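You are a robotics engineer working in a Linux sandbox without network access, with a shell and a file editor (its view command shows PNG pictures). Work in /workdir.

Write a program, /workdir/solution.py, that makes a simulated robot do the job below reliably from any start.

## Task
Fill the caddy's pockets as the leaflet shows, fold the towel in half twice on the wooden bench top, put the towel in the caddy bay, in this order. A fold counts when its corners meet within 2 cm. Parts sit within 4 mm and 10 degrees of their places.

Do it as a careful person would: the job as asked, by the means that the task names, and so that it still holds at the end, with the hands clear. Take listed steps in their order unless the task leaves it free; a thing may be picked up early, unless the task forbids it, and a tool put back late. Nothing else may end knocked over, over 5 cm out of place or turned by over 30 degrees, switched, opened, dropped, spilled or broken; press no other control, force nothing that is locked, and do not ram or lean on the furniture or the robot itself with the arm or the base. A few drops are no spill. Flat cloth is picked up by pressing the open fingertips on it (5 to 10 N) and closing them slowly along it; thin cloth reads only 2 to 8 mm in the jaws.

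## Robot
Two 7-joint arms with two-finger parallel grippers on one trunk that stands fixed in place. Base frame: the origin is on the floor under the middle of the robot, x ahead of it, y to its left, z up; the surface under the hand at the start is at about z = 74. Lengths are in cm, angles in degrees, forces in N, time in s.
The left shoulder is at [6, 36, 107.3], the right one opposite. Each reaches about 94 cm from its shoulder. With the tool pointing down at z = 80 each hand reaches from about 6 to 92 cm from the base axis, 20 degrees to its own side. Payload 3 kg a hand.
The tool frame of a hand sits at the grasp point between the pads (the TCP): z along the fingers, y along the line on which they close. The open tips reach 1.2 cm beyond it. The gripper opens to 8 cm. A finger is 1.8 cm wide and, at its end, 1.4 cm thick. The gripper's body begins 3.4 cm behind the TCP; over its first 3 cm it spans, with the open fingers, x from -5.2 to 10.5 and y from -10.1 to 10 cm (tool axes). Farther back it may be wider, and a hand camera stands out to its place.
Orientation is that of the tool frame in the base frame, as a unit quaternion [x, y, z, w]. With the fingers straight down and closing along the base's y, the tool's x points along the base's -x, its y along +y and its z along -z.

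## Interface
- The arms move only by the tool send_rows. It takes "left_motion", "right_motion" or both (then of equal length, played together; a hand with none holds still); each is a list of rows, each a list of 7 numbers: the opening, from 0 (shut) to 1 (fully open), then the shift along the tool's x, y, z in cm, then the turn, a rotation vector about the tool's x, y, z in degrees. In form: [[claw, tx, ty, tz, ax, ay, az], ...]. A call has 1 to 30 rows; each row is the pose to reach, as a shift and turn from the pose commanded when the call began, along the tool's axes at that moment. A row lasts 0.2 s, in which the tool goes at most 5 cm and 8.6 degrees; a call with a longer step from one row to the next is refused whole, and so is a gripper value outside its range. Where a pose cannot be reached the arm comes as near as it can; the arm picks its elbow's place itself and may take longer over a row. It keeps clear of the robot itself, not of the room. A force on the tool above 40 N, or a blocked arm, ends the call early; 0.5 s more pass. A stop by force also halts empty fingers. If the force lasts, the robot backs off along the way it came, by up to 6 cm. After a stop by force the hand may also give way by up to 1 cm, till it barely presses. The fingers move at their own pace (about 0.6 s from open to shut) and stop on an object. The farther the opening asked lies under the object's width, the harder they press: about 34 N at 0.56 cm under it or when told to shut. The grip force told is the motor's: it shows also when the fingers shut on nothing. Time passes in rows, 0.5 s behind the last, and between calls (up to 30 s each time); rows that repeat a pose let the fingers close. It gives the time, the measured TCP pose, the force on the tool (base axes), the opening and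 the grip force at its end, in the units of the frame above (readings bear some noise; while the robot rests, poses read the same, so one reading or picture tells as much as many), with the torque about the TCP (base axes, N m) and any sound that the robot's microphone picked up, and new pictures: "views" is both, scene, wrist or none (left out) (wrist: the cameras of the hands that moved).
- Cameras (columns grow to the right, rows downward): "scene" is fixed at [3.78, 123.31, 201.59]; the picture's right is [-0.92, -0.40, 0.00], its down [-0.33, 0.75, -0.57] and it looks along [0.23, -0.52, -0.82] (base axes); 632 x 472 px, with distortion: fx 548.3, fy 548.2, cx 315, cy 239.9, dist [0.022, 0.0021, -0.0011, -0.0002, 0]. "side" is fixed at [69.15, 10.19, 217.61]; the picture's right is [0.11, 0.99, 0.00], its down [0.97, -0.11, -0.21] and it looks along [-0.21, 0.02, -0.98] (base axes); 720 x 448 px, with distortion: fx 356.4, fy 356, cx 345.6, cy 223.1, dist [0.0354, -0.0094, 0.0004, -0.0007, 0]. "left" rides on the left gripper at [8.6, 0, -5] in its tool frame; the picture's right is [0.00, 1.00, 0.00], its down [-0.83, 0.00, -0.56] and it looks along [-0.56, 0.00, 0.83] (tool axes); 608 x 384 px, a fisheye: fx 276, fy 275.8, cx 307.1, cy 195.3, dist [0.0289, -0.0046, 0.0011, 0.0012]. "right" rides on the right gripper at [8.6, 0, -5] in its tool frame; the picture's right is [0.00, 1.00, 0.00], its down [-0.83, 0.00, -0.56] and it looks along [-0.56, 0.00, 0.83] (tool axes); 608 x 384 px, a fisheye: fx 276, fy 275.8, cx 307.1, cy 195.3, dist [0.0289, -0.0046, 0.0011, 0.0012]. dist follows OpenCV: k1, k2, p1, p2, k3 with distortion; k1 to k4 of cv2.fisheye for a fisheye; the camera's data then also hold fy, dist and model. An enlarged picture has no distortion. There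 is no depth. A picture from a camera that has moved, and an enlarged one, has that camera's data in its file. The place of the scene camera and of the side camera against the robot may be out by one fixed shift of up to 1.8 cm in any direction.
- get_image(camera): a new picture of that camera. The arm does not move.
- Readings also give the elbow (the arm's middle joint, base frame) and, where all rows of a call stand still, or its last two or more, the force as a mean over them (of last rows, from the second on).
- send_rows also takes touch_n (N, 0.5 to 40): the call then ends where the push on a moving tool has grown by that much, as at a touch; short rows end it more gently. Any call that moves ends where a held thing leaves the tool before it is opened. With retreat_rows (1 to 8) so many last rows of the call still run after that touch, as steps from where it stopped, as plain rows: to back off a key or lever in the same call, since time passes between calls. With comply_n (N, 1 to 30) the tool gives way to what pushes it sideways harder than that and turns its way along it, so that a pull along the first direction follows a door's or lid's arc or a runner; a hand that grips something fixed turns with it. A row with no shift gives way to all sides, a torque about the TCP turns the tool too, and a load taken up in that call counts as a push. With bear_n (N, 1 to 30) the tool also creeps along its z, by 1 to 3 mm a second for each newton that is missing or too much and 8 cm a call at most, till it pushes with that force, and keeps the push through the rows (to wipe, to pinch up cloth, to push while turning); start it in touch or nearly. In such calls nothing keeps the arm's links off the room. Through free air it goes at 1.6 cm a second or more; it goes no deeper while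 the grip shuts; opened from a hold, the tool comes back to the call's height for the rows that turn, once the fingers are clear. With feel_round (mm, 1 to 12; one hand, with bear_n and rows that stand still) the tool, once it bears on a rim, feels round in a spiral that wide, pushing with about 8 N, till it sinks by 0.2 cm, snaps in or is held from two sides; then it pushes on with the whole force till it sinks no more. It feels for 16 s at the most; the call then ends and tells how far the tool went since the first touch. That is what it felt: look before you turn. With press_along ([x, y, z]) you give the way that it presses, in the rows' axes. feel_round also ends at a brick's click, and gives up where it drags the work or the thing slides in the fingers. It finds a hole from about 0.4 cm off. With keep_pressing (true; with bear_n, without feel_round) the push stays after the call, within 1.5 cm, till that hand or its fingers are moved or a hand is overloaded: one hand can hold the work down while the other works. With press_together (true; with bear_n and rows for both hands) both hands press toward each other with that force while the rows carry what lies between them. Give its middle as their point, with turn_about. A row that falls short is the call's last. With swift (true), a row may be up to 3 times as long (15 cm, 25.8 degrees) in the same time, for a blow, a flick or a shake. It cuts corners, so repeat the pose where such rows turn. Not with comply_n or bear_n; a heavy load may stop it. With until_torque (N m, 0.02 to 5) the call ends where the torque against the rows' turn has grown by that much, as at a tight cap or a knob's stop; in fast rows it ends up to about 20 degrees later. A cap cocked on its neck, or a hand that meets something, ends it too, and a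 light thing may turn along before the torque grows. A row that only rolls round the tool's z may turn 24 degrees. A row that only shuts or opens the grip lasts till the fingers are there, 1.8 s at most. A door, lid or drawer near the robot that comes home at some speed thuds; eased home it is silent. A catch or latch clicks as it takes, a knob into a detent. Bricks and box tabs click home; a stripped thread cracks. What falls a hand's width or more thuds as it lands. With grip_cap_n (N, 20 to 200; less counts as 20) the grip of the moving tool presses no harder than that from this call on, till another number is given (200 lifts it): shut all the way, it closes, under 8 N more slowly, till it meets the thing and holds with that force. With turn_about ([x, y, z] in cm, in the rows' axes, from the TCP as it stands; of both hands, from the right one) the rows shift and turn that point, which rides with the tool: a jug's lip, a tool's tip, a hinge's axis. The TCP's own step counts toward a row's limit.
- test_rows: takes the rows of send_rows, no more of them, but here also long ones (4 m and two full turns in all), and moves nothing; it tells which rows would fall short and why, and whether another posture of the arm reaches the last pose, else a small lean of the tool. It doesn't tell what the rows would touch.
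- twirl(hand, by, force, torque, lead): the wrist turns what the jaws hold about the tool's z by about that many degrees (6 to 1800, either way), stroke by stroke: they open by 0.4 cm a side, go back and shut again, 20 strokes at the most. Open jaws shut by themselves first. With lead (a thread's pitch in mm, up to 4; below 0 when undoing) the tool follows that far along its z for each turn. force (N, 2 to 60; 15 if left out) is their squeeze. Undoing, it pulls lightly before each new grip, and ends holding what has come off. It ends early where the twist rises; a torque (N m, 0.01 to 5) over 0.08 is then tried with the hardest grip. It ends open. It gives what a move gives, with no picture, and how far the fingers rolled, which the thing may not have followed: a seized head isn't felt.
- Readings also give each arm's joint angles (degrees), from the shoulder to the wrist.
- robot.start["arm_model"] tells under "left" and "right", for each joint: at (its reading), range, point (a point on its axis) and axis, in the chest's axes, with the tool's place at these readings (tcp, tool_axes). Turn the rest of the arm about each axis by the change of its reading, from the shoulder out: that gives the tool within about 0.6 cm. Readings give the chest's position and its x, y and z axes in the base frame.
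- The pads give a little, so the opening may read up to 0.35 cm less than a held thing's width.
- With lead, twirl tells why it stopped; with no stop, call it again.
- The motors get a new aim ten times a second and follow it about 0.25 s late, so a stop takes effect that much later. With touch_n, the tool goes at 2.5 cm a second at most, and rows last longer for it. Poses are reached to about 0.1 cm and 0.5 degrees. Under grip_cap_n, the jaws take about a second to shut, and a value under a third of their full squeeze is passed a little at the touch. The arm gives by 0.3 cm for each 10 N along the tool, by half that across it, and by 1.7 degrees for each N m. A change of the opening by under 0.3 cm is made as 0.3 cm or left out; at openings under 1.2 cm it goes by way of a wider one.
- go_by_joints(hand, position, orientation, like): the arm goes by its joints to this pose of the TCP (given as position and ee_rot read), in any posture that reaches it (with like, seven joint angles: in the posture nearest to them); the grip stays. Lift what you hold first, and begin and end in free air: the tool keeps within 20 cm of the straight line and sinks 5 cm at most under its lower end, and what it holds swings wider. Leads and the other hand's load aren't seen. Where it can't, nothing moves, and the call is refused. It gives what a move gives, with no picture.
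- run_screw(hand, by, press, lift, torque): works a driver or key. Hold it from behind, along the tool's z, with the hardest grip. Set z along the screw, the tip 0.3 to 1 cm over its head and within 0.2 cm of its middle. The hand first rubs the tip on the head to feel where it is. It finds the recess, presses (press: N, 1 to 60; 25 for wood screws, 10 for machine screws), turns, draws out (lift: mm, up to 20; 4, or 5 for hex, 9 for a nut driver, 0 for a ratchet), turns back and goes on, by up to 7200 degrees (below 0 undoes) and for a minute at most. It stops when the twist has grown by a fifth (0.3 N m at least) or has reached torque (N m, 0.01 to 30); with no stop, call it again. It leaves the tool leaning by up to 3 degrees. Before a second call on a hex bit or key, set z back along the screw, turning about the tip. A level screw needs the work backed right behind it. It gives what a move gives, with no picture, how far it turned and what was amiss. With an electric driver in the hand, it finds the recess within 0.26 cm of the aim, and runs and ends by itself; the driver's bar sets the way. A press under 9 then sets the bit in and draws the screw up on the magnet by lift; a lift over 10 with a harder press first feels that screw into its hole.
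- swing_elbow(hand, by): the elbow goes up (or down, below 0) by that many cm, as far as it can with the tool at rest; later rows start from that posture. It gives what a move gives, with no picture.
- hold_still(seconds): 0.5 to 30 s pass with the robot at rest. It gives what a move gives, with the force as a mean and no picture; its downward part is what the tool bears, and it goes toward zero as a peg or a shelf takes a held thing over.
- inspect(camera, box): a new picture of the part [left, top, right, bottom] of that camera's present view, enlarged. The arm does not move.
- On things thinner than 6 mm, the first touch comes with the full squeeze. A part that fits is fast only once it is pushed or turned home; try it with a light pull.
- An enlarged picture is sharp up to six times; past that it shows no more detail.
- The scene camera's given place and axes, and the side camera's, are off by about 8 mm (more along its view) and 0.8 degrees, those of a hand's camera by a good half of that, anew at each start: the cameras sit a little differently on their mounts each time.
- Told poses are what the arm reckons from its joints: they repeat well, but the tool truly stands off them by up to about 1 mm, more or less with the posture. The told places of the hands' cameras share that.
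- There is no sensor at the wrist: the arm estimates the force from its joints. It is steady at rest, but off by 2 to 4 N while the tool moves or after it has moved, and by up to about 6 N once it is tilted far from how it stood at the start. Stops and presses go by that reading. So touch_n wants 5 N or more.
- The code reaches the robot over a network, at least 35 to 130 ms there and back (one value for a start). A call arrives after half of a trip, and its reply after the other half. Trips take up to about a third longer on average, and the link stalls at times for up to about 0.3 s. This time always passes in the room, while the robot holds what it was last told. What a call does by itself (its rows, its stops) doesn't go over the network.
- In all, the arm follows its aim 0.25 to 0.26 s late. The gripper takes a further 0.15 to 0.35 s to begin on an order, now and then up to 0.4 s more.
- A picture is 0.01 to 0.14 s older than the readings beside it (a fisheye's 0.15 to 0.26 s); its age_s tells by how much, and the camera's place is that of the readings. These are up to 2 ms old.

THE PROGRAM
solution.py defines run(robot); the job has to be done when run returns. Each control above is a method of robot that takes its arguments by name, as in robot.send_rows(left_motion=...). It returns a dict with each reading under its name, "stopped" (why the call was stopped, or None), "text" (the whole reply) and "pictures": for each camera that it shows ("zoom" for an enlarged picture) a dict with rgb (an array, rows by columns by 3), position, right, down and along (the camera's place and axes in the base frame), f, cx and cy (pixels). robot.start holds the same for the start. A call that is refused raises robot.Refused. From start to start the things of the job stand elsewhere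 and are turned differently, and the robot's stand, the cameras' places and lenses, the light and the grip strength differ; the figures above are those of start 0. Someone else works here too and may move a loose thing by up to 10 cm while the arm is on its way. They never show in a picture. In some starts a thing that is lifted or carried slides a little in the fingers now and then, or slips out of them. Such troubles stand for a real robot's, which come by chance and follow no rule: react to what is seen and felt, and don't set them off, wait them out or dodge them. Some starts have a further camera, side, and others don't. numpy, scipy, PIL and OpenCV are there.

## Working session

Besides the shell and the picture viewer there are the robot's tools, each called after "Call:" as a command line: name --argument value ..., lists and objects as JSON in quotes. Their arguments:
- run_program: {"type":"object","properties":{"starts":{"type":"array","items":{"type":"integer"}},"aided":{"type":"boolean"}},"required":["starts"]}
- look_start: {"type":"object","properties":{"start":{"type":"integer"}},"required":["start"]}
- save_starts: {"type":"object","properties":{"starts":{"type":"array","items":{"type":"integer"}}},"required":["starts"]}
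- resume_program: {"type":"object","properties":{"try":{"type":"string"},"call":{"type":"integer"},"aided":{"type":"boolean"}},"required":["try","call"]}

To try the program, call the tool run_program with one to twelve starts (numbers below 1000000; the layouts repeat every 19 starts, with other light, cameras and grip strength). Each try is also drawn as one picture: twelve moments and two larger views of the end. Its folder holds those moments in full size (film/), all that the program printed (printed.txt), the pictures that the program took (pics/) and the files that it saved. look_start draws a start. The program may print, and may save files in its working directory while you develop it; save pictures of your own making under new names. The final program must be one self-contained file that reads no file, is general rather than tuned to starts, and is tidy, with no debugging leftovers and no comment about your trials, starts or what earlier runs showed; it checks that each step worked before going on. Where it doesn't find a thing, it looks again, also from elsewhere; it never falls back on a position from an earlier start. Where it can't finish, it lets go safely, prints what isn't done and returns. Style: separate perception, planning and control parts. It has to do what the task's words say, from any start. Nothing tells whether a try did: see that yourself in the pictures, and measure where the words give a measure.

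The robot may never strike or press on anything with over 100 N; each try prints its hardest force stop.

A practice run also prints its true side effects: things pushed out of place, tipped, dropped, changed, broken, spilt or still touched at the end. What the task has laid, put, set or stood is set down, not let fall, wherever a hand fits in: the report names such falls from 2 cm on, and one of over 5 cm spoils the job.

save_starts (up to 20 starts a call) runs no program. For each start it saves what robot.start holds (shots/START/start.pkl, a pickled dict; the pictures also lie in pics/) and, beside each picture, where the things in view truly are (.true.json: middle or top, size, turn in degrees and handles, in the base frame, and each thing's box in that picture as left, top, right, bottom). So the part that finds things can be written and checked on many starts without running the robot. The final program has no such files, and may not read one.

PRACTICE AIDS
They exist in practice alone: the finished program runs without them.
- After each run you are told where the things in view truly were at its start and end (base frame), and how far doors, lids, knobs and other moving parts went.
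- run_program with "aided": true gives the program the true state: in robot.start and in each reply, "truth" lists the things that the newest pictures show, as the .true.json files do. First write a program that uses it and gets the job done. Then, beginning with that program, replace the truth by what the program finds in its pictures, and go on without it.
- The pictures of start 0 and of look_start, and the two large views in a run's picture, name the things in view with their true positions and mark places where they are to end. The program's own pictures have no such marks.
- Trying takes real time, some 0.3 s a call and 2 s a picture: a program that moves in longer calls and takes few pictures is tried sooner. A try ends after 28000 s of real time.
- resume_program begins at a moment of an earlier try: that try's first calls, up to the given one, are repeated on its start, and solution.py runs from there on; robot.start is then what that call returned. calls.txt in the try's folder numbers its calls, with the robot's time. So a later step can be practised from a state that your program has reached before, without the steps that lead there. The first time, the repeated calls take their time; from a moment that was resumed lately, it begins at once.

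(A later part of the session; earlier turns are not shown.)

```bash
cd /workdir && cat src/h_towel.py
```

```text
# ======================================================================================
# The job, second step: the towel is spread out, folded and laid in the bay
# ======================================================================================

class Cloth:
    """The hands' ways of handling cloth."""

    def __init__(self, arms):
        self.arms, self.sweeper = arms, {}

    def holds(self, hand):
        return self.arms.openings[hand] == 0 and 0.06 < self.arms.width(hand) < 2.0

    def way(self, hand):
        """The level direction from the pinning finger to the sweeping one."""
        return unit(self.arms.pose(hand).R[:, 1] * (1, 1, 0)) * self.sweeper[hand]

    def raised(self, hand, height):
        pose = self.arms.pose(hand)
        return pose.shifted(Z * max(TABLE + height - pose.p[2], 0))

    def hover(self, pinch):
        """Bring open jaws over their place, by way of a safe height."""
        return self.arms.follow({pinch.hand: [Step(self.raised(pinch.hand, 14)), Step(pinch.pose(lift=14), pinch.opening)]})

    def sweep(self, *pinches, press=7, rows=7):
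        """Press the finger tips down and close them along the cloth. Tells whether each hand has got it."""
        arms = self.arms
        self.sweeper.update({p.hand: np.sign(p.pose().R[:, 1] @ p.way) for p in pinches})
        if (arms.follow({p.hand: [Step(p.pose(lift=7), p.opening), Step(p.pose(lift=1.4))] for p in pinches}, speed=3)
                and arms.follow({p.hand: [Step(p.pose())] for p in pinches}, speed=0.6)):
            arms.follow({p.hand: [Step(rows=3), Step(p.pose(closed=1), 0.0, rows=rows), Step()] for p in pinches}, bear_n=press)
        if arms.reply['stopped']:
            arms.follow({p.hand: [Step(opening=0.0), Step(rows=2)] for p in pinches})
        LOG('sweep', *[f'{p.hand} {p.edge[:2]} yaw {p.yaw:.0f} -> {arms.pose(p.hand).p} w{arms.width(p.hand)}' for p in pinches])  # DEV
        return all(self.holds(p.hand) for p in pinches)

    def release(self, *hands, opening=5.5):
        """Let the sweeping fingers go back, so that the cloth springs flat again; then lift the hands off."""
        ends = {hand: self.arms.pose(hand).shifted(self.way(hand) * opening / 2) for hand in hands}
        self.arms.follow({hand: [Step(end, opening, rows=4), Step(rows=2), Step(end.shifted(8 * Z))]
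                          for hand, end in ends.items()}, speed=2.5)

    def smooth(self, *edges):
        """Stroke the cloth flat toward some edges, each given as a pinch, by pressing shut fingers on it and parting them."""
        def pose(edge, inside, lift=0.0):
            return replace(edge, depth=inside, step=0.0).pose(closed=1, lift=lift)

        if (self.arms.follow({e.hand: [Step(pose(e, 7.2, 6), 0.3), Step(pose(e, 7.2, 1.8))] for e in edges}, speed=3)
                and self.arms.follow({e.hand: [Step(pose(e, 7.2, 0.2))] for e in edges}, speed=0.6)):
            self.arms.follow({e.hand: [Step(rows=2), Step(pose(e, 6.6, 0.2), OPEN, rows=8), Step()] for e in edges}, bear_n=4)
        self.arms.follow({e.hand: [Step(self.raised(e.hand, 10))] for e in edges}, speed=3)

    def lead(self, *poses, **options):
        """Lead both hands through pairs of poses. Tells whether they got there and still hold the cloth."""
        done = self.arms.follow({hand: [Step(pair[hand]) for pair in poses] for hand in HANDS}, **options)
        return done and all(self.holds(hand) for hand in HANDS)


def abreast(x, y, height, span):
    """Poses of the hands side by side, the right one at y. Close together, they lean away from each other."""
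    pitch = -np.clip(2 * (34 - span), 0, 25)
    return {hand: cloth_pose(hand, (x, y + span * (hand == 'left'), TABLE + height), pitch=pitch) for hand in HANDS}


class Folding:
    """Spreads the towel out on the bench, folds it twice and lays it in the caddy's bay."""

    def __init__(self, arms, scene):
        self.arms, self.scene, self.cloth = arms, scene, Cloth(arms)
        self.relief = self.wall = self.right_end = None
        self.missed = []

    # ---- looking

    def prepare(self):
        """Calibrate the left camera on the caddy, and map what stands around the towel."""
        arms, scene, views = self.arms, self.scene, []
        arms.go('right', self.cloth.raised('right', 22), PARKING['right'])
        for spot, yaw, slant, distance in (((0, 38, 0), 0, 20, 42), ((0, 6, 0), 20, 20, 38), ((0, 2, 2), -70, 35, 32),
                                           ((2, 2, 2), -170, 12, 32), ((0, 45, 0), -110, 20, 40)):
            arms.go('left', viewpoint('left', scene.caddy(spot), yaw, slant, distance), opening=OPEN)
            views.append(arms.look('left'))
            if len(views) == 1:
                balance_colours(views[0])
        scene.move_caddy(calibrate(views[:4], scene.caddy, scene.parts, inertia=60))
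        scene.leaflet = find_leaflet(views, scene.caddy) or scene.leaflet
        map_benches(views, scene)
        towel = ndimage.binary_dilation(sum(find_towel([view], scene.caddy).mask for view in views[::4]), iterations=12)
        scene.clutter &= sample(np.float32(towel), (GROUND - BENCH_GRID[0, 0])[..., 1::-1] / CELL_CM) < 0.5
        self.relief = Relief(scene, clutter_height=4.2)
        self.wall = scene.caddy(np.array([(-15.3, 14.2, 0), (15.3, 14.2, 0)]))[:, 1].max()
        beyond = GROUND[scene.clutter & (abs(GROUND[..., 0] - 43) < 8) & (GROUND[..., 1] > self.wall + 30)]
        self.right_end = np.clip(beyond[:, 1].min(initial=np.inf) - TOWEL_LONG - 0.8, self.wall + 3.2, self.wall + 4.5)
        LOG('shirts', beyond[:, 1].min(initial=np.inf) - self.wall)  # DEV
        LOG('prepared', scene.caddy, arms.mounts['left'].error, 'leaflet', scene.leaflet, 'wall', self.wall)  # DEV

    def see(self, hand, height=0.0):
        view = self.arms.look(hand)
        outline = find_towel([view], self.scene.caddy, height)
        SHOW(self.arms, view, outline)  # DEV
        return outline

    def survey(self, y=24, yaws=(0, -90), height=0.0):
        """The towel's outline, seen from above a spot so far to the left of the caddy."""
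        views = []
        for yaw in yaws:
            self.arms.go('left', self.cloth.raised('left', 18),
                         viewpoint('left', vec(47, self.wall + y, TABLE), yaw, 18, 42), opening=OPEN)
            views.append(self.arms.look('left'))
        outline = find_towel(views, self.scene.caddy, height)
        SHOW(self.arms, views[0], outline)  # DEV
        return outline

    # ---- spreading out

    def misses(self, point):
        return sum(np.linalg.norm(point - spot) < 4 for spot in self.missed)

    def doubt(self, corner):
        """How unpromising a corner is to pinch, with the misses so far."""
        return corner.doubt + 0.8 * self.misses(corner.tip)

    def take(self, hand, corners):
        """Pinch the first of some corners that the hand can get at."""
        for corner in corners:
            step = 0.6 if self.misses(corner.tip) % 2 else 0.2
            pinch = plan_pinch(hand, corner, self.relief, step)
            if pinch and self.cloth.hover(pinch):
                closer = self.see(hand).nearest(corner.tip, 2.5)
                if (self.cloth.sweep(closer and plan_pinch(hand, closer, self.relief, step) or pinch)
                        and self.arms.go(hand, self.cloth.raised(hand, 7), speed=2) and self.cloth.holds(hand)):
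                    return True
                self.missed.append(corner.tip)
                self.cloth.release(hand)
                return False
        return False

    def hand_over(self):
        """Trail the towel from the left hand, so that the right one can take the corner that hangs lowest."""
        arms, cloth = self.arms, self.cloth
        spot, way = vec(39, self.wall + 6, TABLE), turn(Z, 78) @ X

        def along(distance, height):
            return cloth_pose('left', at_height(spot + distance * way, height), -70)

        distance = 25
        if not (arms.go('left', cloth.raised('left', 14), along(12, 44), along(-15, 49), speed=3.5)
                and arms.follow({'left': [Step(rows=3), Step(along(5, 29)), Step(along(distance, 10))],
                                 'right': [Step(), Step(), Step(cloth_pose('right', (38, self.wall - 5, 98), 90, -10), OPEN)]},
                                speed=2.5)):
            return False
        self.missed = []
        while distance < 47 and cloth.holds('left'):
            outline = self.see('right')
            tips = [corner for corner in outline.corners if corner.doubt < 1.0 and plan_pinch('right', corner, self.relief)
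                    and np.linalg.norm((corner.tip - arms.pose('left').p)[:2]) > 27]
            if tips:
                return self.take('right', sorted(tips, key=self.doubt))
            rear = outline.points[:, 1].min(initial=np.inf) - self.wall
            if rear > 16:
                break
            distance += 3.5
            arms.go('left', along(distance, 10), speed=1.5)
        return False

    def stretch(self):
        """Lift the towel between both hands and draw it taut. Returns the distance between them, or None."""
        arms, cloth, y = self.arms, self.cloth, self.wall + 2
        span = np.clip(np.linalg.norm(arms.pose('left').p - arms.pose('right').p) - 3, 22, 44)
        if not cloth.lead({hand: cloth.raised(hand, 12) for hand in HANDS}, abreast(39, y, 34, span), speed=4):
            return None
        slack = arms.force('right')
        tr = []  # DEV
        while span < 48 and (arms.force('right') - slack)[1] < 2.0:
            span += 1.3
            if not (arms.go('left', abreast(39, y, 34, span)['left']) and all(cloth.holds(hand) for hand in HANDS)):
                return None
            tr.append((round(float(span), 1), round(float((arms.force('right') - slack)[1]), 1)))  # DEV
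        LOG('stretched', tr[-4:], len(tr), slack, arms.width('left'), arms.width('right'))  # DEV
        return span - 1.0

    def lay(self, span, height):
        """Lay the hanging towel down, its lowest edge along the bench's near edge, till the hands are at a height."""
        hang = min(TOWEL_LONG * TOWEL_SHORT / (span + 2 * INSET), TOWEL_LONG) - 4.5
        y = self.right_end + (TOWEL_LONG - span) / 2
        end = {hand: pose.shifted(Z * max(self.relief.lift_needed(pose(hand_points(0))), 0))
               for hand, pose in abreast(NEAR_EDGE + hang + 3.5 - height, y, height, span).items()}
        return (self.cloth.lead(abreast(37, y, hang + 6, span), abreast(NEAR_EDGE - 5, y, hang + 7, span), speed=3.5)
                and self.cloth.lead(abreast(NEAR_EDGE - 5, y, hang + 6, span), abreast(NEAR_EDGE - 4, y, hang, span), end, speed=2))

    def lowest_edge(self):
        """The edge that lies on the bench after a lay, if it is a flat long one."""
        ends = [min([corner for corner in self.see(hand).corners if corner.doubt < 0.8 and corner.tip[0] < NEAR_EDGE + 6
                     and abs(corner.tip[1] - self.arms.pose(hand).p[1]) < 6], key=lambda c: c.doubt, default=None)
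                for hand in HANDS]
        return Edge(ends[0].tip, ends[1].tip) if all(ends) and is_edge(*ends, TOWEL_LONG) else None

    def try_partners(self):
        """With the right hand keeping its hold, let the left one take other corners till a long edge lies flat."""
        for _ in range(4):
            span = self.stretch()
            if span is None or not self.lay(span, 6):
                return
            self.cloth.release('left')
            outline, held = self.survey(28, yaws=(-90,)), self.arms.pose('right').p
            if near_edge(outline):
                return
            corners = [corner for corner in outline.corners if np.linalg.norm((corner.tip - held)[:2]) > 26]
            LOG('choice', [(corner, round(float(corner.doubt + partner_cost(corner, held)), 1), round(float(np.linalg.norm(corner.tip - held)), 1)) for corner in corners])  # DEV
            if not self.take('left', sorted(corners, key=lambda corner: corner.doubt + partner_cost(corner, held))):
                return

    def let_go(self):
        """Lay down whatever the hands hold, and take the right one out of the way."""
        arms, cloth = self.arms, self.cloth
        shut = [hand for hand in HANDS if arms.openings[hand] == 0]
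        holder = next((hand for hand in shut if cloth.holds(hand)), None)
        if holder and arms.pose(holder).p[2] > TABLE + 20:
            other = 'right' if holder == 'left' else 'left'
            arms.set_jaws(other, OPEN)
            arms.go(other, cloth.raised(other, 26), self.aside(other))
            arms.go(holder, cloth_pose(holder, (44, self.wall + 9, TABLE + 38)), speed=3)
            arms.go(holder, cloth_pose(holder, (50, self.wall + 36, 80) if holder == 'left' else (39, self.wall + 6, 82)), speed=2.5)
            shut = [holder]
        elif holder == 'left' and arms.pose('left').p[1] > self.wall + 44:
            arms.go('left', cloth_pose('left', (52, self.wall + 38, 82)), speed=2.5)
        if shut:
            cloth.release(*shut)
        arms.go('right', cloth.raised('right', 16), self.aside('right'))

    def aside(self, hand):
        return cloth_pose(hand, (38, self.wall + (50 if hand == 'left' else -46), TABLE + 28))

    def spread(self):
        """Bring the towel to lie with a long edge flat along the bench's near edge, and return that edge."""
        for _ in range(10):
            outline = self.survey()
            edge = near_edge(outline)
            if edge and all(edge.pinch(hand).fits(self.relief) and self.misses(edge.hold_point(hand)) < 2 for hand in HANDS):
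                return edge
            LOG('no edge', edge)  # DEV
            if self.take('left', sorted(outline.corners, key=self.doubt)) and self.hand_over():
                self.try_partners()
            self.let_go()
        raise Stuck('the towel could not be spread out')

    # ---- folding

    def fold_lengthwise(self, edge):
        """Lift the towel by its near edge, lay its lower half down and bring the held edge onto the lowest one."""
        cloth, span = self.cloth, np.linalg.norm(edge.left - edge.right) - 2 * INSET
        if not all(cloth.hover(edge.pinch(hand)) for hand in HANDS):
            return None
        ends = [self.see(hand).nearest(end, 2.0) for hand, end in zip(HANDS, (edge.left, edge.right))]
        if not all(ends):
            return None
        edge = Edge(ends[0].tip, ends[1].tip)
        if not cloth.sweep(*[edge.pinch(hand) for hand in HANDS]):
            self.missed.append(edge.left)
            return None
        if not (cloth.lead({hand: cloth.raised(hand, 10) for hand in HANDS}, speed=3) and self.lay(span, 12)):
            return None
        edge = self.lowest_edge()
        if edge is None:
            return None
        paths = {hand: [cloth_pose(hand, point, edge.pinch(hand).yaw)
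                        for point in landing(edge.hold_point(hand), edge.inward, TOWEL_SHORT / 2, 4.8, 2.4)] for hand in HANDS}
        if not cloth.lead(*[dict(zip(HANDS, pair)) for pair in zip(*paths.values())], speed=1.5):
            return None
        MARK(self.arms, 'held 1', edge.left, edge.right)  # DEV
        cloth.release(*HANDS)
        MARK(self.arms, 'released 1')  # DEV
        cloth.smooth(*[edge.pinch(hand) for hand in HANDS])
        return edge

    def fold_across(self, edge):
        """Lay the right end of the strip onto the left one."""
        arms, cloth, half = self.arms, self.cloth, TOWEL_LONG / 2
        outline = self.survey(yaws=(0,))
        MARK(self.arms, 'FOLD1', edge.left, edge.right)  # DEV
        ends = [outline.nearest(end, 3.0) for end in (edge.left, edge.right)]
        edge = Edge(ends[0].tip, ends[1].tip) if all(ends) else edge
        along, inset = edge.along, 6.0 * edge.inward
        pinch = Pinch('left', edge.right + inset, -along, yaw_along(along, 0), margin=0.8, step=0.3)
        if not (pinch.fits(self.relief) and cloth.hover(pinch) and cloth.sweep(pinch)):
            LOG('no pinch', pinch.fits(self.relief), pinch)  # DEV
            return None
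        crease, radius = at_height(pinch.edge + half * along, 1.4), half - 5.2
        arms.go('left', *[cloth_pose('left', crease + radius * (np.sin(angle) * Z - np.cos(angle) * along), pinch.yaw)
                          for angle in np.radians((25, 55, 90))], speed=2)
        target = self.see('left').nearest(edge.left, 3.0)
        target = target.tip if target else edge.left
        arms.go('left', *[cloth_pose('left', point, pinch.yaw) for point in landing(target + inset, -along, half, 4.6, 3.0)],
                speed=1.5)
        MARK(self.arms, 'held 2', target)  # DEV
        cloth.sweeper['left'] *= -1
        cloth.release('left')
        MARK(self.arms, 'released 2')  # DEV
        cloth.smooth(Pinch('left', target + inset - along, along, pinch.yaw))
        return Edge(target, target - half * along)

    def stow(self, edge):
        """Draw the packet by its last crease over the caddy's wall and round into the bay."""
        arms, cloth, caddy = self.arms, self.cloth, self.scene.caddy
        outline = self.survey(32, height=0.6)
        MARK(self.arms, 'FOLD2', edge.left)  # DEV
        spine = outline.extent(edge.along)[0] * edge.along + outline.extent(edge.inward).mean() * edge.inward
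        pinch = Pinch('left', spine, -edge.along, yaw_along(edge.along, 0), margin=1.6, step=0.5)
        if not (cloth.hover(pinch) and cloth.sweep(pinch)):
            return False
        start = arms.pose('left')
        path = [Pose(at_height(start.p - 2 * edge.along, 3.0), start.R)]
        path += [Pose(caddy(point), tool_turn(yaw, pitch)) for point, yaw, pitch in (
            ((-7.5, 19, 5.0), 0, 0), ((-7.0, 11, 5.0), 3, 0), ((-5.0, 5, 4.2), 15, 5), ((0, 2.5, 3.6), 45, 12), ((8.5, 3, 3.3), 72, 12))]
        for pose in path:  # DEV
            arms.go('left', pose, speed=1.5); MARK(arms, 'carry', pose.p)  # DEV
        arms.go('left', path[-1], speed=1.5)
        cloth.release('left', opening=3.0)
        self.survey(-9, yaws=(0,), height=1.0)
        MARK(self.arms, 'STOWED')  # DEV
        return True
```

```bash
cd /workdir && cat r_t1.py r_d1.py r_x.py; cat src/f_control.py
```

```text
def quick_scene(arms):
    k = Kitting(arms); arms.go('left', PARKING['left'])
    first, caddy = k.sight_caddy(); middle = caddy((0, -20, 2))
    views = [first] + [k.view_from(middle + offset, *angles) for offset, *angles in (((0, 0, 0), -60, 40, 32), ((0, -2, 0), 90, 48, 32), ((11, -1, 0), 130, 15, 27))]
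    scene = Scene(calibrate(views, caddy)); scene.leaflet = find_leaflet(views, scene.caddy)
    f = Folding(arms, scene); f.prepare(); arms.wall = f.wall
    pickle.dump((scene.caddy.p, scene.caddy.R, scene.leaflet and scene.leaflet.p, scene.bare, scene.clutter, f.wall, {h: (m.error, m.gain) for h, m in arms.mounts.items()}), open('state.pkl', 'wb'))
    return f
def restore(arms, run):
    p, R, leaf, bare, clutter, wall, mounts = pickle.load(open(f'/workdir/runs/{run}/state.pkl', 'rb'))
    scene = Scene(Pose(p, R), leaflet=None if leaf is None else Pose(leaf), bare=bare, clutter=clutter)
    for h, (e, g) in mounts.items(): arms.mounts[h].error, arms.mounts[h].gain = e, g
    f = Folding(arms, scene); f.wall = arms.wall = wall; f.relief = Relief(scene, clutter_height=4.2); f.right_end = wall + 3.6
    return f


def peek(f, point, yaw, slant=50, distance=22):
    f.arms.go('left', f.cloth.raised('left', 12), viewpoint('left', point, yaw, slant, distance), opening=OPEN)
    f.arms.look('left')
def drape1(f, edge, opening=5.6, mid=13.3, run=15.5, low=2.2, inset=1.6):
    arms, cloth = f.arms, f.cloth
    P = {h: ridge_pinch(h, (edge.left - inset * edge.along if h == 'left' else edge.right + inset * edge.along) + mid * edge.inward, -edge.inward, HOLD_YAW[h], opening) for h in HANDS}
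    LOG('fits', [p.fits(f.relief) for p in P.values()])
    for p in P.values(): cloth.hover(p)
    if not cloth.sweep(*P.values()): return False
    span = np.linalg.norm(arms.pose('left').p - arms.pose('right').p)
    hang = 14 - opening / 2 + 1.2
    y = f.wall + 4.3
    cloth.lead({h: cloth.raised(h, 8) for h in HANDS}, abreast(44, y, 20, span), abreast(28, y, 20, span), speed=3)
    MARK(arms, 'hang 1', arms.pose('left').p, arms.pose('right').p)
    cloth.lead(abreast(27.5, y, 7, span), abreast(32, y, 3.5, span), abreast(47, y, 3.0, span), abreast(50, y, low, span), speed=2)
    MARK(arms, 'held 1', arms.pose('left').p, arms.pose('right').p)
    cloth.sweeper = {h: -s for h, s in cloth.sweeper.items()}; cloth.release(*HANDS, opening=4.0)
    arms.go('right', cloth.raised('right', 16), f.aside('right'))
    return True
def strip_frame(outline):
    pts = outline.points
    (cx, cy), (a, b), ang = cv2.minAreaRect(np.float32(pts[:, :2]))
    way = turn(Z, ang + (0 if a > b else 90)) @ X
    way = way * np.sign(way[1] + 1e-9); across = np.cross(way, Z)
    e, g = outline.extent(way), outline.extent(across)
    LOG('rect', np.ptp(e).round(2), np.ptp(g).round(2), 'heading', round(heading(way), 1))
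    return at_height(e.mean() * way + g.mean() * across, 0.15), way, across
def drape2(f, opening=5.6, shift=0.0, rows=10, press=7, low=2.2, pitch=0, up=4.5, down=2.2, wide=4.5, deep=0.3):
    arms, cloth = f.arms, f.cloth
    o = f.survey(yaws=(0,), height=0.15); MARK(arms, 'FOLD1')
    c, way, across = strip_frame(o)
    p = ridge_pinch('left', c + shift * across, -way, 0, opening)
    if not (cloth.hover(p) and cloth.sweep(p, rows=rows, press=press)): return False
    arms.go('left', p.pose(1, up), p.pose(1, down), speed=1.0)
    q = ridge_pinch('left', c, -way, 0, wide)
    arms.follow({'left': [Step(opening=wide, rows=2), Step(rows=2), Step(q.pose(1, down)), Step(q.pose(1, deep))]}, speed=1.5)
    MARK(arms, 'open')
    arms.follow({'left': [Step(opening=0.0, rows=5), Step()]}); shift = 0
    at = lambda y, h, pitch=0: cloth_pose('left', (44 + shift, f.wall + y, TABLE + h), 0, pitch)
    arms.go('left', cloth.raised('left', 8), speed=1.5); MARK(arms, 'lift 2', arms.width('left'))
    arms.go('left', cloth.raised('left', 16), at(32, 25, pitch), at(44, 24, pitch), speed=2)
    MARK(arms, 'hang 2', arms.pose('left').p, arms.width('left'))
    arms.go('left', at(42, 21, pitch), at(26, 16, pitch), at(13, 5), at(8, low), speed=2)
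    cloth.release('left', opening=5.0)
    o = f.survey(18, yaws=(0,), height=0.4); MARK(arms, 'FOLD2')
    c, way, across = strip_frame(o)
    return o
def variant():
    n = int(open('/workdir/variant.txt').read()); open('/workdir/variant.txt', 'w').write(str(n + 1)); return n
def carry(f, depth=4.8, margin=1.4, step=0.3, style='wall', sym=False, rows=14):
    arms, cloth, caddy = f.arms, f.cloth, f.scene.caddy
    o = f.survey(18, yaws=(0,), height=0.6); c, way, across = strip_frame(o)
    spine = c - way * np.ptp(o.extent(way)) / 2
    p = Pinch('left', spine, -way, yaw_along(way, 0), depth=depth, margin=margin, step=step)
    if sym: p = ridge_pinch('left', spine + depth * way, -way, 0, 8)
    if not (cloth.hover(p) and cloth.sweep(p, rows=rows)): return False
    MARK(arms, 'pinched', arms.pose('left').p)
    at = lambda x, y, h, yaw=90, pitch=0: Pose(caddy((x, y, h)), tool_turn(yaw, pitch))
    start = arms.pose('left')
    if style == 'curve':
        path = [Pose(at_height(start.p - 2 * way, 3.0), start.R)] + [at(*a) for a in ((-7.5, 19, 5.0, 0), (-7.0, 11, 5.0, 3), (-5.0, 5, 4.6, 15, 5), (0, 2.5, 4.2, 45, 12), (8.5, 3, 3.6, 72, 12))]
    else:
        arms.go('left', Pose(at_height(start.p + 3 * way, 14), start.R), Pose(at_height(start.p + 8 * way, 25), start.R), speed=2)
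        MARK(arms, 'hang 3', arms.pose('left').p)
        arms.go('left', at(-18 if style == 'wall' else -13, 4, 26, 90), speed=2.5, spin=5)
        path = [at(-17, 4, 22, 90), at(-8, 4, 9, 90), at(3, 4, 5, 90), at(9.5, 4, 3.6, 90)] if style == 'wall' else [at(-13, 4, 22, 90), at(6, 4, 4.5, 90), at(9.5, 4, 3.6, 90)]
    for pose in path:
        arms.go('left', pose, speed=1.5); MARK(arms, 'carry', pose.p)
    cloth.release('left', opening=3.0)
    f.survey(-9, yaws=(0,), height=1.0)
    MARK(arms, 'STOWED')
    peek(f, caddy((-6, 4, 1)), -20, 40, 22)
    return True
def normal2(f, sign=1, depth=4.8, short=4.4, low=2.4, rows=12, pull=6, opening=7, step=0.15, margin=0.7):
    """sign 1: the left end goes onto the right one."""
    arms, cloth = f.arms, f.cloth
    o = f.survey(yaws=(0,), height=0.2); MARK(arms, 'FOLD1')
    c, way, across = strip_frame(o); way = way * sign; half = np.ptp(o.extent(way)) / 2 + 0.1
    p = Pinch('left', c + half * way, way, yaw_along(way, 0), depth=depth, margin=margin, step=step)
    if not (cloth.hover(p) and cloth.sweep(p, rows=rows)): return False
    at = lambda s, h: cloth_pose('left', at_height(c + s * way, h), p.yaw)
    arms.go('left', at(half - 4.8, 7), at(half - 4.8 + pull, 7), speed=2)
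    crease = pull + 1.2
    arms.go('left', *[at(crease + 14.5 * np.cos(a), 1.4 + 14.5 * np.sin(a)) for a in np.radians((40, 65, 90))], speed=2)
    o = f.see('left', 0.1); MARK(arms, 'top')
    ends = sorted(o.corners, key=lambda k: k.tip @ way)[:2]
    target = np.mean([k.tip for k in ends], 0); LOG('target', target, ends)
    arms.go('left', *[cloth_pose('left', q, p.yaw) for q in landing(target, way, 19.6, short, low)], speed=1.5)
    MARK(arms, 'held 2', arms.pose('left').p)
    cloth.sweeper['left'] *= -1
    cloth.release('left', opening=opening)
    o = f.survey(18, yaws=(0,), height=0.4); MARK(arms, 'FOLD2')
    c, way, across = strip_frame(o)
    peek(f, c - 5 * way * sign, 20 * sign, 55, 22)
    return o
def rake(f, start, way, length, height=0.9, opening=7.0, speed=1.5, hand='left', near=0):
    yaw = yaw_along(np.cross(way, Z), near)
    at = lambda s, h: cloth_pose(hand, at_height(start + s * way, TIP + h), yaw)
    f.arms.go(hand, f.cloth.raised(hand, 10), at(0, 9), at(0, 3), opening=opening)
    f.arms.go(hand, at(0.5, height), at(length, height), at(length + 1, 4), speed=speed)
def fold2(f, sign=1, depth=5.4, step=0.35, pull=10, roll=45, tip=4.0, extra=0.0, back=7, rise=0.0, opening=7.0):
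    """sign 1: the left end goes onto the right one."""
    arms, cloth = f.arms, f.cloth
    o = f.survey(yaws=(0,), height=0.2); MARK(arms, 'FOLD1')
    c, way, across = strip_frame(o); way = way * sign; half = np.ptp(o.extent(way)) / 2 + 0.1
    p = Pinch('left', c + half * way, way, yaw_along(way, 0), depth=depth, margin=1.0, step=step)
    if not (cloth.hover(p) and cloth.sweep(p, rows=8)): return False
    def at(point, tilt=0):
        R = turn(np.cross(-Z, way), tilt) @ tool_turn(p.yaw, 0)
        return Pose(point - TIP * R[:, 2], R)
    arms.go('left', at(at_height(c + (half - depth) * way, 6)), at(at_height(c + (half - depth + pull) * way, 6)), speed=2.5)
    r = 19.6 - depth; crease = at_height(c + (pull + 1.2) * way, 0.3)
    arc = lambda a, k=1: crease + k * r * (np.cos(np.radians(a)) * way + np.sin(np.radians(a)) * Z)
    arms.go('left', at(arc(45, .95)), at(arc(70, .92)), at(arc(95, .9)), speed=2.5)
    o = f.see('left', 0.1); MARK(arms, 'top')
    ends = sorted(o.corners, key=lambda k: k.tip @ way)[:2]
    target = np.mean([k.tip for k in ends], 0); LOG('target', target, ends)
    crease = at_height(target + 19.6 * way, 0.3); r -= extra; last = 180 - np.degrees(np.arcsin((tip - 0.3) / r))
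    end = at(arc(last), roll)
    arms.go('left', at(arc(125, .9), roll / 2), at(arc(148, .95), roll), end, speed=1.5, spin=5)
    MARK(arms, 'held 2', arms.pose('left').p)
    up = end.R[:, 1] * np.sign(end.R[2, 1]); wide = end.shifted(up * opening / 2)
    arms.follow({'left': [Step(wide, opening, rows=4), Step(rows=3)]}); MARK(arms, 'open')
    arms.go('left', wide.shifted(-back * way + rise * Z), speed=1.0); MARK(arms, 'back')
    arms.go('left', wide.shifted(-back * way + 10 * Z))
    o = f.survey(22, yaws=(0,), height=0.4); MARK(arms, 'FOLD2')
    c, way, across = strip_frame(o)
    peek(f, c - 5 * way * sign, 20 * sign, 55, 22)
    return o
def pat(f, point, yaw, opening=7.0, force=8):
    at = lambda h: cloth_pose('left', at_height(point, TIP + h), yaw)
    f.arms.go('left', f.cloth.raised('left', 10), at(9), at(3.5), opening=opening)
    f.arms.go('left', at(0.7), speed=0.7)
    f.arms.follow({'left': [Step(rows=6)]}, bear_n=force); MARK(f.arms, 'pressed', f.arms.pose('left').p)
    f.arms.go('left', at(2), at(7), speed=1.5); MARK(f.arms, 'patted')
def zoom(f, point, yaw, slant=62, distance=16):
    f.arms.go('left', f.cloth.raised('left', 12), viewpoint('left', point, yaw, slant, distance), opening=OPEN)
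    f.arms.look('left')
def drape3(f, opening=6.6, shift=0.0, rows=8, press=15, low=2.2, twist=0, lay=True):
    arms, cloth = f.arms, f.cloth
    o = f.survey(yaws=(0,), height=0.15); MARK(arms, 'FOLD1')
    c, way, across = strip_frame(o)
    p = ridge_pinch('left', c + shift * across, -way, 0, opening); cloth.sweeper['left'] = 1
    cloth.hover(p); arms.go('left', p.pose(lift=1.4), opening=opening); arms.go('left', p.pose(lift=0.1), speed=0.6)
    tw = lambda a: Pose(p.pose(lift=0.1).p, turn(Z, a) @ p.pose().R)
    steps = [Step(rows=6)] + ([Step(tw(twist), opening - 0.8, rows=3), Step(tw(0), opening - 1.6, rows=3)] if twist else []) + [Step(opening=3.4, rows=rows // 2), Step(rows=2)]
    arms.follow({'left': steps}, bear_n=press); MARK(arms, 'half', arms.pose('left').p, arms.force('left'))
    arms.follow({'left': [Step(opening=0.0, rows=rows // 2), Step()]}, bear_n=press); MARK(arms, 'shut', arms.pose('left').p, arms.width('left'))
    arms.go('left', cloth.raised('left', 8), speed=1.5); MARK(arms, 'lift 2', arms.width('left'))
    if not lay: return
    at = lambda y, h, pitch=0: cloth_pose('left', (44 + shift, f.wall + y, TABLE + h), 0, pitch)
    arms.go('left', cloth.raised('left', 16), at(32, 25), at(44, 24), speed=2)
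    MARK(arms, 'hang 2', arms.pose('left').p, arms.width('left'))
    arms.go('left', at(42, 21), at(26, 16), at(13, 5), at(8, low), speed=2)
    cloth.release('left', opening=5.0)
    o = f.survey(18, yaws=(0,), height=0.4); MARK(arms, 'FOLD2')
def ridge(f, P, gather=1.6, ease=0.3, press=7, rows=6):
    arms, cloth = f.arms, f.cloth
    cloth.sweeper.update({p.hand: np.sign(p.pose().R[:, 1] @ p.way) for p in P})
    arms.follow({p.hand: [Step(p.pose(lift=7), p.opening), Step(p.pose(lift=1.4))] for p in P}, speed=3)
    arms.follow({p.hand: [Step(p.pose())] for p in P}, speed=0.6)
    arms.follow({p.hand: [Step(rows=4), Step(opening=max(p.opening - 2 * gather, 0), rows=rows), Step(rows=2)] for p in P}, bear_n=press)
    MARK(arms, 'gathered', *[(arms.pose(p.hand).p, arms.width(p.hand)) for p in P])
    arms.follow({p.hand: [Step(arms.pose(p.hand).shifted(ease * Z), rows=2), Step(opening=0.0, rows=3), Step()] for p in P})
    MARK(arms, 'shut', *[(arms.pose(p.hand).p, arms.width(p.hand)) for p in P])
    return all(cloth.holds(p.hand) for p in P)
def drapeA(f, opening=5.8, mid=13.7, low=2.2, inset=1.6, **kw):
    arms, cloth = f.arms, f.cloth
    edge = near_edge(f.survey()); LOG(edge)
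    P = [ridge_pinch(h, (edge.left - inset * edge.along if h == 'left' else edge.right + inset * edge.along) + mid * edge.inward, -edge.inward, HOLD_YAW[h], opening) for h in HANDS]
    LOG('fits', [p.fits(f.relief) for p in P])
    for p in P: cloth.hover(p)
    if not ridge(f, P, **kw): return False
    span = np.linalg.norm(arms.pose('left').p - arms.pose('right').p); y = f.wall + 2.2 + inset
    cloth.lead({h: cloth.raised(h, 8) for h in HANDS}, abreast(44, y, 20, span), abreast(28, y, 20, span), speed=3)
    MARK(arms, 'hang 1', arms.pose('left').p, arms.pose('right').p)
    cloth.lead(abreast(27.5, y, 7, span), abreast(32, y, 3.5, span), abreast(47, y, 3.0, span), abreast(50, y, low, span), speed=2)
    MARK(arms, 'held 1', arms.pose('left').p, arms.pose('right').p)
    cloth.sweeper = {h: np.sign(arms.pose(h).R[0, 1]) for h in HANDS}; cloth.release(*HANDS, opening=4.0)
    arms.go('right', cloth.raised('right', 16), f.aside('right'))
    o = f.survey(yaws=(0,), height=0.15); MARK(arms, 'FOLD1'); strip_frame(o)
    return True
def run(robot):
    arms = Arms(robot); f = restore(arms, '038_start0'); cloth = f.cloth
    try: drapeA(f)
    except Exception: LOG(__import__('traceback').format_exc())


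# ======================================================================================
# Control: the arms and their cameras
# ======================================================================================

HANDS = ('left', 'right')


class Stuck(Exception):
    """A step of the job cannot be done."""


@dataclass
class Step:
    """A corner of a hand's path. What is left out stays as it is."""
    pose: Pose = None
    opening: float = None
    rows: int = 1           # at least so many rows are taken to get there


class Arms:
    """The robot's controls, in terms of poses in the base frame."""

    def __init__(self, robot):
        self.robot, self.reply = robot, robot.start
        self.openings = {hand: min(self.width(hand), OPEN) for hand in HANDS}
        self.mounts = {hand: Mount() for hand in HANDS}
        self.reach = {}

    def pose(self, hand):
        return Pose(self.reply[f'{hand}_position'], Rotation.from_quat(self.reply[f'{hand}_ee_rot']).as_matrix())

    def width(self, hand):
        return self.reply[f'{hand}_width']

    def force(self, hand):
        return vec(*self.reply.get(f'{hand}_mean force', self.reply[f'{hand}_wrist_force']))

    def _rows(self, hand, poses, openings):
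        start, spin, rows = self.pose(hand).inv(), np.zeros(3), []
        for pose, opening in zip(poses, openings):
            short_way = rotvec(start.R @ pose.R)
            spin = min((short_way, short_way - 360 * unit(short_way)), key=lambda way: np.linalg.norm(way - spin))
            rows.append([float(value) for value in (np.clip(opening / OPEN, 0, 1), *(start @ pose).p, *spin)])
        return rows

    def follow(self, paths, speed=4.5, spin=7.5, **options):
        """Lead one or both hands through their steps together. Tells whether they got to the end.

        speed (cm) and spin (degrees) limit each row; the options are those of send_rows.
        """
        poses, openings = {h: [self.pose(h)] for h in paths}, {h: [self.openings[h]] for h in paths}
        for steps in zip(*paths.values()):
            ends = {h: step.pose or poses[h][-1] for h, step in zip(paths, steps)}
            count = int(np.ceil(max([step.rows for step in steps]
                                    + [np.linalg.norm(ends[h].p - poses[h][-1].p) / speed for h in paths]
                                    + [turn_between(h, poses[h][-1], ends[h]) / spin for h in paths])))
            for hand, step in zip(paths, steps):
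                poses[hand] += steps_between(hand, poses[hand][-1], ends[hand], count)
                last = openings[hand][-1]
                openings[hand] += list(np.linspace(last, last if step.opening is None else step.opening, count + 1)[1:])
        total = len(next(iter(poses.values()))) - 1
        for rows in np.array_split(np.arange(1, total + 1), (total + 29) // 30):
            part = slice(rows[0], rows[-1] + 1)
            motions = {f'{h}_motion': self._rows(h, poses[h][part], openings[h][part]) for h in paths}
            try:
                self.reply = self.robot.send_rows(**motions, **options)
            except self.robot.Refused:
                LOG('REFUSED', __import__('sys').exc_info()[1])  # DEV
                return False
            self.openings.update({h: openings[h][rows[-1]] for h in paths})
            gaps = [self.pose(h).gap(poses[h][rows[-1]]) for h in paths]
            if VERBOSE or self.reply['stopped']: LOG('  ', self.reply['time_s'], (self.reply['stopped'] or '')[:60], *[f'{h[0]} {self.pose(h).p} F{self.force(h)} w{self.width(h)}' for h in paths], np.round(gaps, 2).tolist())  # DEV
            if self.reply['stopped'] or any(gap[0] > (3.0 if 'bear_n' in options else 0.8) or gap[1] > 4 for gap in gaps):
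                if not self.reply['stopped']: LOG('   SHORT', np.round(gaps, 2).tolist(), [poses[h][rows[-1]] for h in paths], self.reply['text'][:200].replace('\n', ' | '))  # DEV
                return False
        return True

    def go(self, hand, *poses, opening=None, **options):
        return self.follow({hand: [Step(pose, opening) for pose in poses]}, **options)

    def set_jaws(self, hand, opening):
        """Open or shut the jaws where the hand is, and return the width that they come to."""
        self.follow({hand: [Step(opening=opening)]})
        return self.width(hand)

    def can_reach(self, hand, pose):
        """Does the arm get to a pose by way of a point above it?"""
        key = (hand, *(pose.p / 3).round(), *(pose.R.ravel() * 6).round())
        if key not in self.reach:
            start = self.pose(hand)
            above = Pose((*pose.p[:2], max(pose.p[2], TABLE + 14)), pose.R)
            poses = steps_between(hand, start, above, 2 + int(turn_between(hand, start, above) / 45)) + [pose]
            try:
                answer = self.robot.test_rows(**{f'{hand}_motion': self._rows(hand, poses, [OPEN] * len(poses))})
                self.reach[key] = 'every row is in reach' in answer['text']
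            except self.robot.Refused:
                self.reach[key] = False
            if not self.reach[key]: LOG('   out of reach', pose, 'from', start, len(poses), answer['text'][:330].replace('\n', ' | '))  # DEV
        return self.reach[key]

    def _view(self, hand, picture):
        return View(picture, self.mounts[hand], self.pose(hand), self.width(hand))

    def look(self, hand):
        reply = self.robot.get_image(camera=hand)
        self.truth = reply.get('truth')  # DEV
        return self._view(hand, reply['pictures'][hand])

    def look_closer(self, hand, view, points):
        """An enlarged picture of some points in the hand camera's present view."""
        uv, (rows, cols) = view.project(points), view.raw.shape[:2]
        middle, half = (uv.min(0) + uv.max(0)) / 2, max(np.ptp(uv, axis=0).max() / 2 + 15, 50)
        box = np.clip([*(middle - half), *(middle + half)], 0, [cols - 1, rows - 1] * 2)
        return self._view(hand, self.robot.inspect(camera=hand, box=[int(edge) for edge in box])['pictures']['zoom'])
```

```bash
cd /workdir && cat src/a_head.py; cat lg.py crop.py build.py ed.py; sed -n 1,120p src/e_plan.py
```

```text
"""Kit a pit caddy: fill its pockets as the leaflet shows, fold the towel twice, lay it in the bay.

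Lengths are in cm, angles in degrees, forces in N; poses are in the robot's base frame.
"""
import copy
import functools
import itertools
from dataclasses import dataclass, field, replace

import cv2
import numpy as np
from scipy import ndimage
from scipy.spatial import ConvexHull
from scipy.spatial.transform import Rotation
import pickle, time, os  # DEV
np.set_printoptions(precision=2, suppress=True, linewidth=200)  # DEV
cv2.setNumThreads(1)  # DEV
T0 = time.time()  # DEV
def LOG(*a):  # DEV
    with open('log.txt', 'a') as f: print(f'[{time.time() - T0:.0f}]', *a, file=f)  # DEV


# ======================================================================================
# Geometry
# ======================================================================================

X, Y, Z = np.eye(3)


def vec(*values):
    return np.array(values, float)


def unit(v):
    v = np.asarray(v, float)
    return v / (np.linalg.norm(v, axis=-1, keepdims=True) + 1e-12)


def turn(axis, degrees):
    """Rotation matrix about an axis."""
    return Rotation.from_rotvec(unit(axis) * np.radians(degrees)).as_matrix()


def rotvec(matrix):
    """Rotation vector of a matrix, in degrees."""
    return Rotation.from_matrix(matrix).as_rotvec(degrees=True)


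def heading(v):
    return float(np.degrees(np.arctan2(v[1], v[0])))


def angle_between(a, b):
    return float(np.degrees(np.arccos(np.clip(unit(a) @ unit(b), -1, 1))))


def wrap(degrees, period=360.0):
    return (degrees + period / 2) % period - period / 2


class Pose:
    """A rigid transform: rotation matrix R and position p."""

    def __init__(self, p=(0, 0, 0), R=np.eye(3)):
        self.p, self.R = np.array(p, float), np.array(R, float)

    def __matmul__(self, other):
        return Pose(self.p + self.R @ other.p, self.R @ other.R)

    def __call__(self, points):
        return np.asarray(points, float) @ self.R.T + self.p

    def __repr__(self): return f'<{self.p} yaw {heading(self.R[:, 0]):.1f} z {self.R[:, 2]}>'  # DEV
    def inv(self):
        return Pose(-self.R.T @ self.p, self.R.T)

    def shifted(self, shift):
        return Pose(self.p + shift, self.R)

    def nudged(self, step):
        """Moved by a shift and a rotation vector (radians), both along its own axes."""
        return self @ Pose(step[:3], Rotation.from_rotvec(step[3:]).as_matrix())

    def towards(self, other, share):
        spin = Rotation.from_rotvec(share * rotvec(self.R.T @ other.R), degrees=True)
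        return Pose(self.p + share * (other.p - self.p), self.R @ spin.as_matrix())

    def gap(self, other):
        """Distance and angle to another pose."""
        return np.linalg.norm(self.p - other.p), np.linalg.norm(rotvec(self.R.T @ other.R))
VERBOSE = False  # DEV
def TRUE(arms, part):  # DEV
    names = {'servo': 'spare servo', 'motor': 'spare motor', 'cell': 'purple cell'}  # DEV
    c = part.pose((part.kind.corners.min(0) + part.kind.corners.max(0)) / 2)  # DEV
    T = [t for t in getattr(arms, 'truth', None) or [] if t['name'] == names.get(part.kind.name, part.kind.name)]  # DEV
    t = min(T, key=lambda t: np.linalg.norm(c - t['centre']), default=None)  # DEV
    return f"| err {c - t['centre']} T{part.tilt:.1f}/{t['tilt']} y{wrap(heading(part.pose.R[:, 0]) - t['yaw']):.1f}" if t else ''  # DEV
SHOWN = []  # DEV
def TOWEL(arms):  # DEV
    t = [t for t in getattr(arms, 'truth', None) or [] if t['name'] == 'towel']  # DEV
    return np.array(t[0]['own_corners']) if t else None  # DEV
def SHOW(arms, view=None, o=None):  # DEV
    if view is None: view = arms.look('left')  # DEV
    C = TOWEL(arms); k = 1.0  # DEV
    im = np.clip(sample(view.rgb, view.project(BENCH_GRID)), 0, 255).astype(np.uint8)  # DEV
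    px = lambda p: (int(round((p[1] + 20) / CELL_CM)), int(round((p[0] - 24) / CELL_CM)))  # DEV
    for p in o.points if o else []: im[min(px(p)[1], 299), min(px(p)[0], 599)] = (0, 255, 255)  # DEV
    for c in o.corners if o else []: cv2.putText(im, f'{c.doubt:.1f}', px(c.tip + 2 * c.outward), 0, .35, (0, 0, 0), 1)  # DEV
    for i, c in enumerate(C if C is not None else []): cv2.putText(im, str(i + 1), px(c + (1, -.8, 0)), 0, .4, (0, 200, 0) if c[2] < 76 else (0, 0, 255), 1)  # DEV
    y0 = int((getattr(arms, 'wall', 23) + 10) / CELL_CM); im = im[:250, y0:y0 + 320].copy(); n = len(SHOWN); SHOWN.append(n)  # DEV
    cv2.putText(im, str(n), (3, 14), 0, .5, (255, 0, 255), 2); cv2.imwrite(f'o{n:02d}.png', im[..., ::-1])  # DEV
    LOG(f'#{n}', arms.reply['time_s'], None if C is None else C.tolist(), f'area {o.area:.0f} {o.corners}' if o else '')  # DEV
def MARK(arms, tag, *more):  # DEV
    if tag[0].islower(): arms.look('left')  # DEV
    C = TOWEL(arms)  # DEV
    if C is None: return LOG('@', tag, 'unseen')  # DEV
    d = lambda i, j: round(float(np.linalg.norm(C[i] - C[j])), 1)  # DEV
    LOG('@', tag, f'pairs {d(0, 1)} {d(2, 3)} max {max(d(i, j) for i in range(4) for j in range(i))}', C.tolist(), *more)  # DEV
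import sys,re
run=sys.argv[1]; mode=sys.argv[2]
for s in sys.argv[3:]:
    print('==',s)
    for l in open(f'runs/{run}_start{s}/log.txt'):
        l=re.sub(r'^\[\d+\] ','',l.rstrip()).replace('np.float64','').replace(', ',',')
        if l.startswith('#'):
            if mode=='a': print(l[:260])
            else: print(l.split()[0],end=' ')
        elif mode=='m' and not re.match(r'@|SPREAD|STUCK|Trace|  |no |REF',l): continue
        elif l.startswith('sweep'): print(re.sub(r'-> \[.*?\] ','',l))
        else: print(l[:230])
import sys, cv2, numpy as np, glob
# crop.py run[,run..] idx[,idx..] cols [x0 y0 x1 y1 zoom]
sel=[]
for r in sys.argv[1].split(','):
    fs=sorted(glob.glob(f'runs/{r if "_" in r else r+"_start0"}/pics/*_left.png')); sel+=[fs[int(i)] for i in sys.argv[2].split(',')]
cols=int(sys.argv[3]); x0,y0,x1,y1=[int(v) for v in sys.argv[4:8]] or (150,70,500,300); z=float(sys.argv[8]) if len(sys.argv)>8 else 1.3
ims=[cv2.resize(cv2.imread(f)[y0:y1,x0:x1],None,fx=z,fy=z,interpolation=cv2.INTER_CUBIC) for f in sel]
while len(ims)%cols: ims.append(ims[0]*0)
cv2.imwrite('v/m.png',np.vstack([np.hstack(ims[i:i+cols]) for i in range(0,len(ims),cols)]))
import glob,sys
final='final' in sys.argv
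extra=[a for a in sys.argv[1:] if a.endswith('.py')]
files=sorted(glob.glob('/workdir/src/*.py'))
if extra: files=files[:-1]+extra
s=''.join(open(f).read() for f in files)
if final: s=''.join(l for l in s.splitlines(True) if not l.rstrip().endswith('# DEV'))
compile(s,'solution.py','exec'); open('/workdir/solution.py','w').write(s); print(len(s.splitlines()),'lines')
def sub(p,*pairs):
    p='/workdir/src/'+p; s=open(p).read()
    for a,b in zip(pairs[::2],pairs[1::2]):
        assert a in s,(p,a); s=s.replace(a,b)
    open(p,'w').write(s)
def between(p,a,b,new):
    p='/workdir/src/'+p; s=open(p).read(); i=s.index(a); j=s.index(b,i) if b else len(s); open(p,'w').write(s[:i]+new+s[j:])


# ======================================================================================
# Planning: free space, grips and moves for the parts
# ======================================================================================

DOWN = turn(Y, 180)
SHOULDERS = {'left': vec(6, 36, 107.3), 'right': vec(6, -36, 107.3)}
WRIST_MIDDLE = {'left': -45.0, 'right': 45.0}      # the yaw, from the arm's own heading, at mid travel
WRIST_TRAVEL = 152.0                               # how far the yaw may go to either side of that


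def tool_turn(yaw=0.0, pitch=0.0):
    """A downward tool. At yaw 0 its camera is on the -x side; a positive pitch raises the camera."""
    return turn(Z, yaw) @ turn(Y, pitch) @ DOWN


def middle_yaw(hand, point):
    return heading(point - SHOULDERS[hand]) + WRIST_MIDDLE[hand]


def yaw_and_lean(hand, pose):
    """A tool's yaw, unwound to lie within the wrist's travel, and its lean as a rotation vector."""
    along = pose.R[:, 2]
    upright = turn(np.cross(along, -Z) + 1e-9, angle_between(along, -Z)) @ pose.R
    middle = middle_yaw(hand, pose.p)
    yaw = middle + wrap(heading(-upright[:, 0]) - middle)
    return yaw, rotvec(tool_turn(yaw).T @ pose.R)


def wrist_strain(hand, pose):
    """0 in the middle of the wrist's travel and 1 at its ends."""
    return abs(yaw_and_lean(hand, pose)[0] - middle_yaw(hand, pose.p)) / WRIST_TRAVEL


def steps_between(hand, start, end, count):
    """Tool poses evenly spaced from one pose (left out) to another, turning the way that the wrist can."""
    (yaw0, lean0), (yaw1, lean1) = yaw_and_lean(hand, start), yaw_and_lean(hand, end)
    return [Pose(start.p + t * (end.p - start.p), tool_turn(yaw0 + t * (yaw1 - yaw0))
                 @ Rotation.from_rotvec(lean0 + t * (lean1 - lean0), degrees=True).as_matrix())
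            for t in np.arange(1, count + 1) / count]


def turn_between(hand, start, end):
    (yaw0, lean0), (yaw1, lean1) = yaw_and_lean(hand, start), yaw_and_lean(hand, end)
    return abs(yaw1 - yaw0) + np.linalg.norm(lean1 - lean0)


def viewpoint(hand, target, yaw, slant, distance):
    """The tool pose whose camera looks at a point along a heading, slanted so far from the vertical."""
    middle = middle_yaw(hand, target)
    R = tool_turn(middle + np.clip(wrap(yaw - middle), -140, 140), 34 - slant)
    return Pose(target - R @ (distance * vec(-0.559, 0, 0.829) + vec(8.6, 0, -5)), R)


def box_surface(low, high, spacing):
    axes = [np.linspace(a, b, int(np.ceil((b - a) / spacing)) + 1) for a, b in zip(low, high)]
    points = np.stack(np.meshgrid(*axes), -1).reshape(-1, 3)
    return points[(np.isclose(points, low) | np.isclose(points, high)).any(1)]


@functools.lru_cache(maxsize=64)
def hand_points(opening):
    """Points on the gripper's surface, closest together at the finger tips."""
    return np.vstack([box_surface(low, high, 0.45 + 0.12 * abs(high[2] - TIP)) for low, high in hand_boxes(opening)])


@functools.lru_cache(maxsize=None)
def part_points(kind):
    return np.vstack([box_surface(s.corners.min(0), s.corners.max(0), 0.6) for s in kind.solids if s.facing is None])


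class Relief:
    """The heights of all that stands on the benches, on a fine level grid."""
    STEP = 0.125
    MARGINS = (0.12, 0.25, 0.45, 0.8, 1.3)

    def __init__(self, scene, without=(), clutter_height=7.0):
        self.origin = GROUND[0, 0, :2]
        fine = int(0.5 / self.STEP)
        self.heights = np.float32(TABLE + clutter_height * scene.clutter).repeat(fine, 0).repeat(fine, 1)
        solids = scene.fixtures() + [(s, scene.leaflet) for s in LEAFLET if scene.leaflet]
        solids += [(s, p.pose) for p in scene.parts if p not in without for s in p.kind.solids if s.facing is None]
        for solid, pose in solids:
            self._add(pose(solid.corners))
        self.swollen = []
        for margin in self.MARGINS:
            size = 2 * int(round(margin / self.STEP)) + 1
            self.swollen.append(cv2.dilate(self.heights, cv2.getStructuringElement(cv2.MORPH_ELLIPSE, (size, size))))

    def _cells(self, points):
        cells = ((points[..., :2] - self.origin) / self.STEP).round().astype(int)
        return np.clip(cells, 0, np.array(self.heights.shape) - 1)

    def _add(self, corners):
        (i0, j0), (i1, j1) = self._cells(corners.min(0)), self._cells(corners.max(0)) + 1
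        xy = np.stack(np.mgrid[i0:i1, j0:j1], -1) * self.STEP + self.origin
        sides, faces = ConvexHull(corners[:, :2]).equations, ConvexHull(corners).equations
        faces = np.unique(faces[faces[:, 2] > 0.05].round(4), axis=0)
        top = (-(xy @ faces[:, :2].T + faces[:, 3]) / faces[:, 2]).min(-1)
        inside = (xy @ sides[:, :2].T + sides[:, 2] < 0.02).all(-1)
        self.heights[i0:i1, j0:j1] = np.maximum(self.heights[i0:i1, j0:j1], top * inside)

    def clearance(self, points):
        """How far some points keep clear as they come down from above; room below counts double."""
        i, j = self._cells(points).T
        best = 0.0
        for margin, heights in zip(self.MARGINS, self.swollen):
            room = 2.0 * (points[:, 2] - heights[i, j]).min()
            best = max(best, min(room, margin))
            if room < margin:
                break
        return best

    def lift_needed(self, points):
        """How far some points must rise to pass over everything with the widest margin."""
        i, j = self._cells(points).T
        return (self.swollen[-1][i, j] - points[:, 2]).max() + 1.0
```

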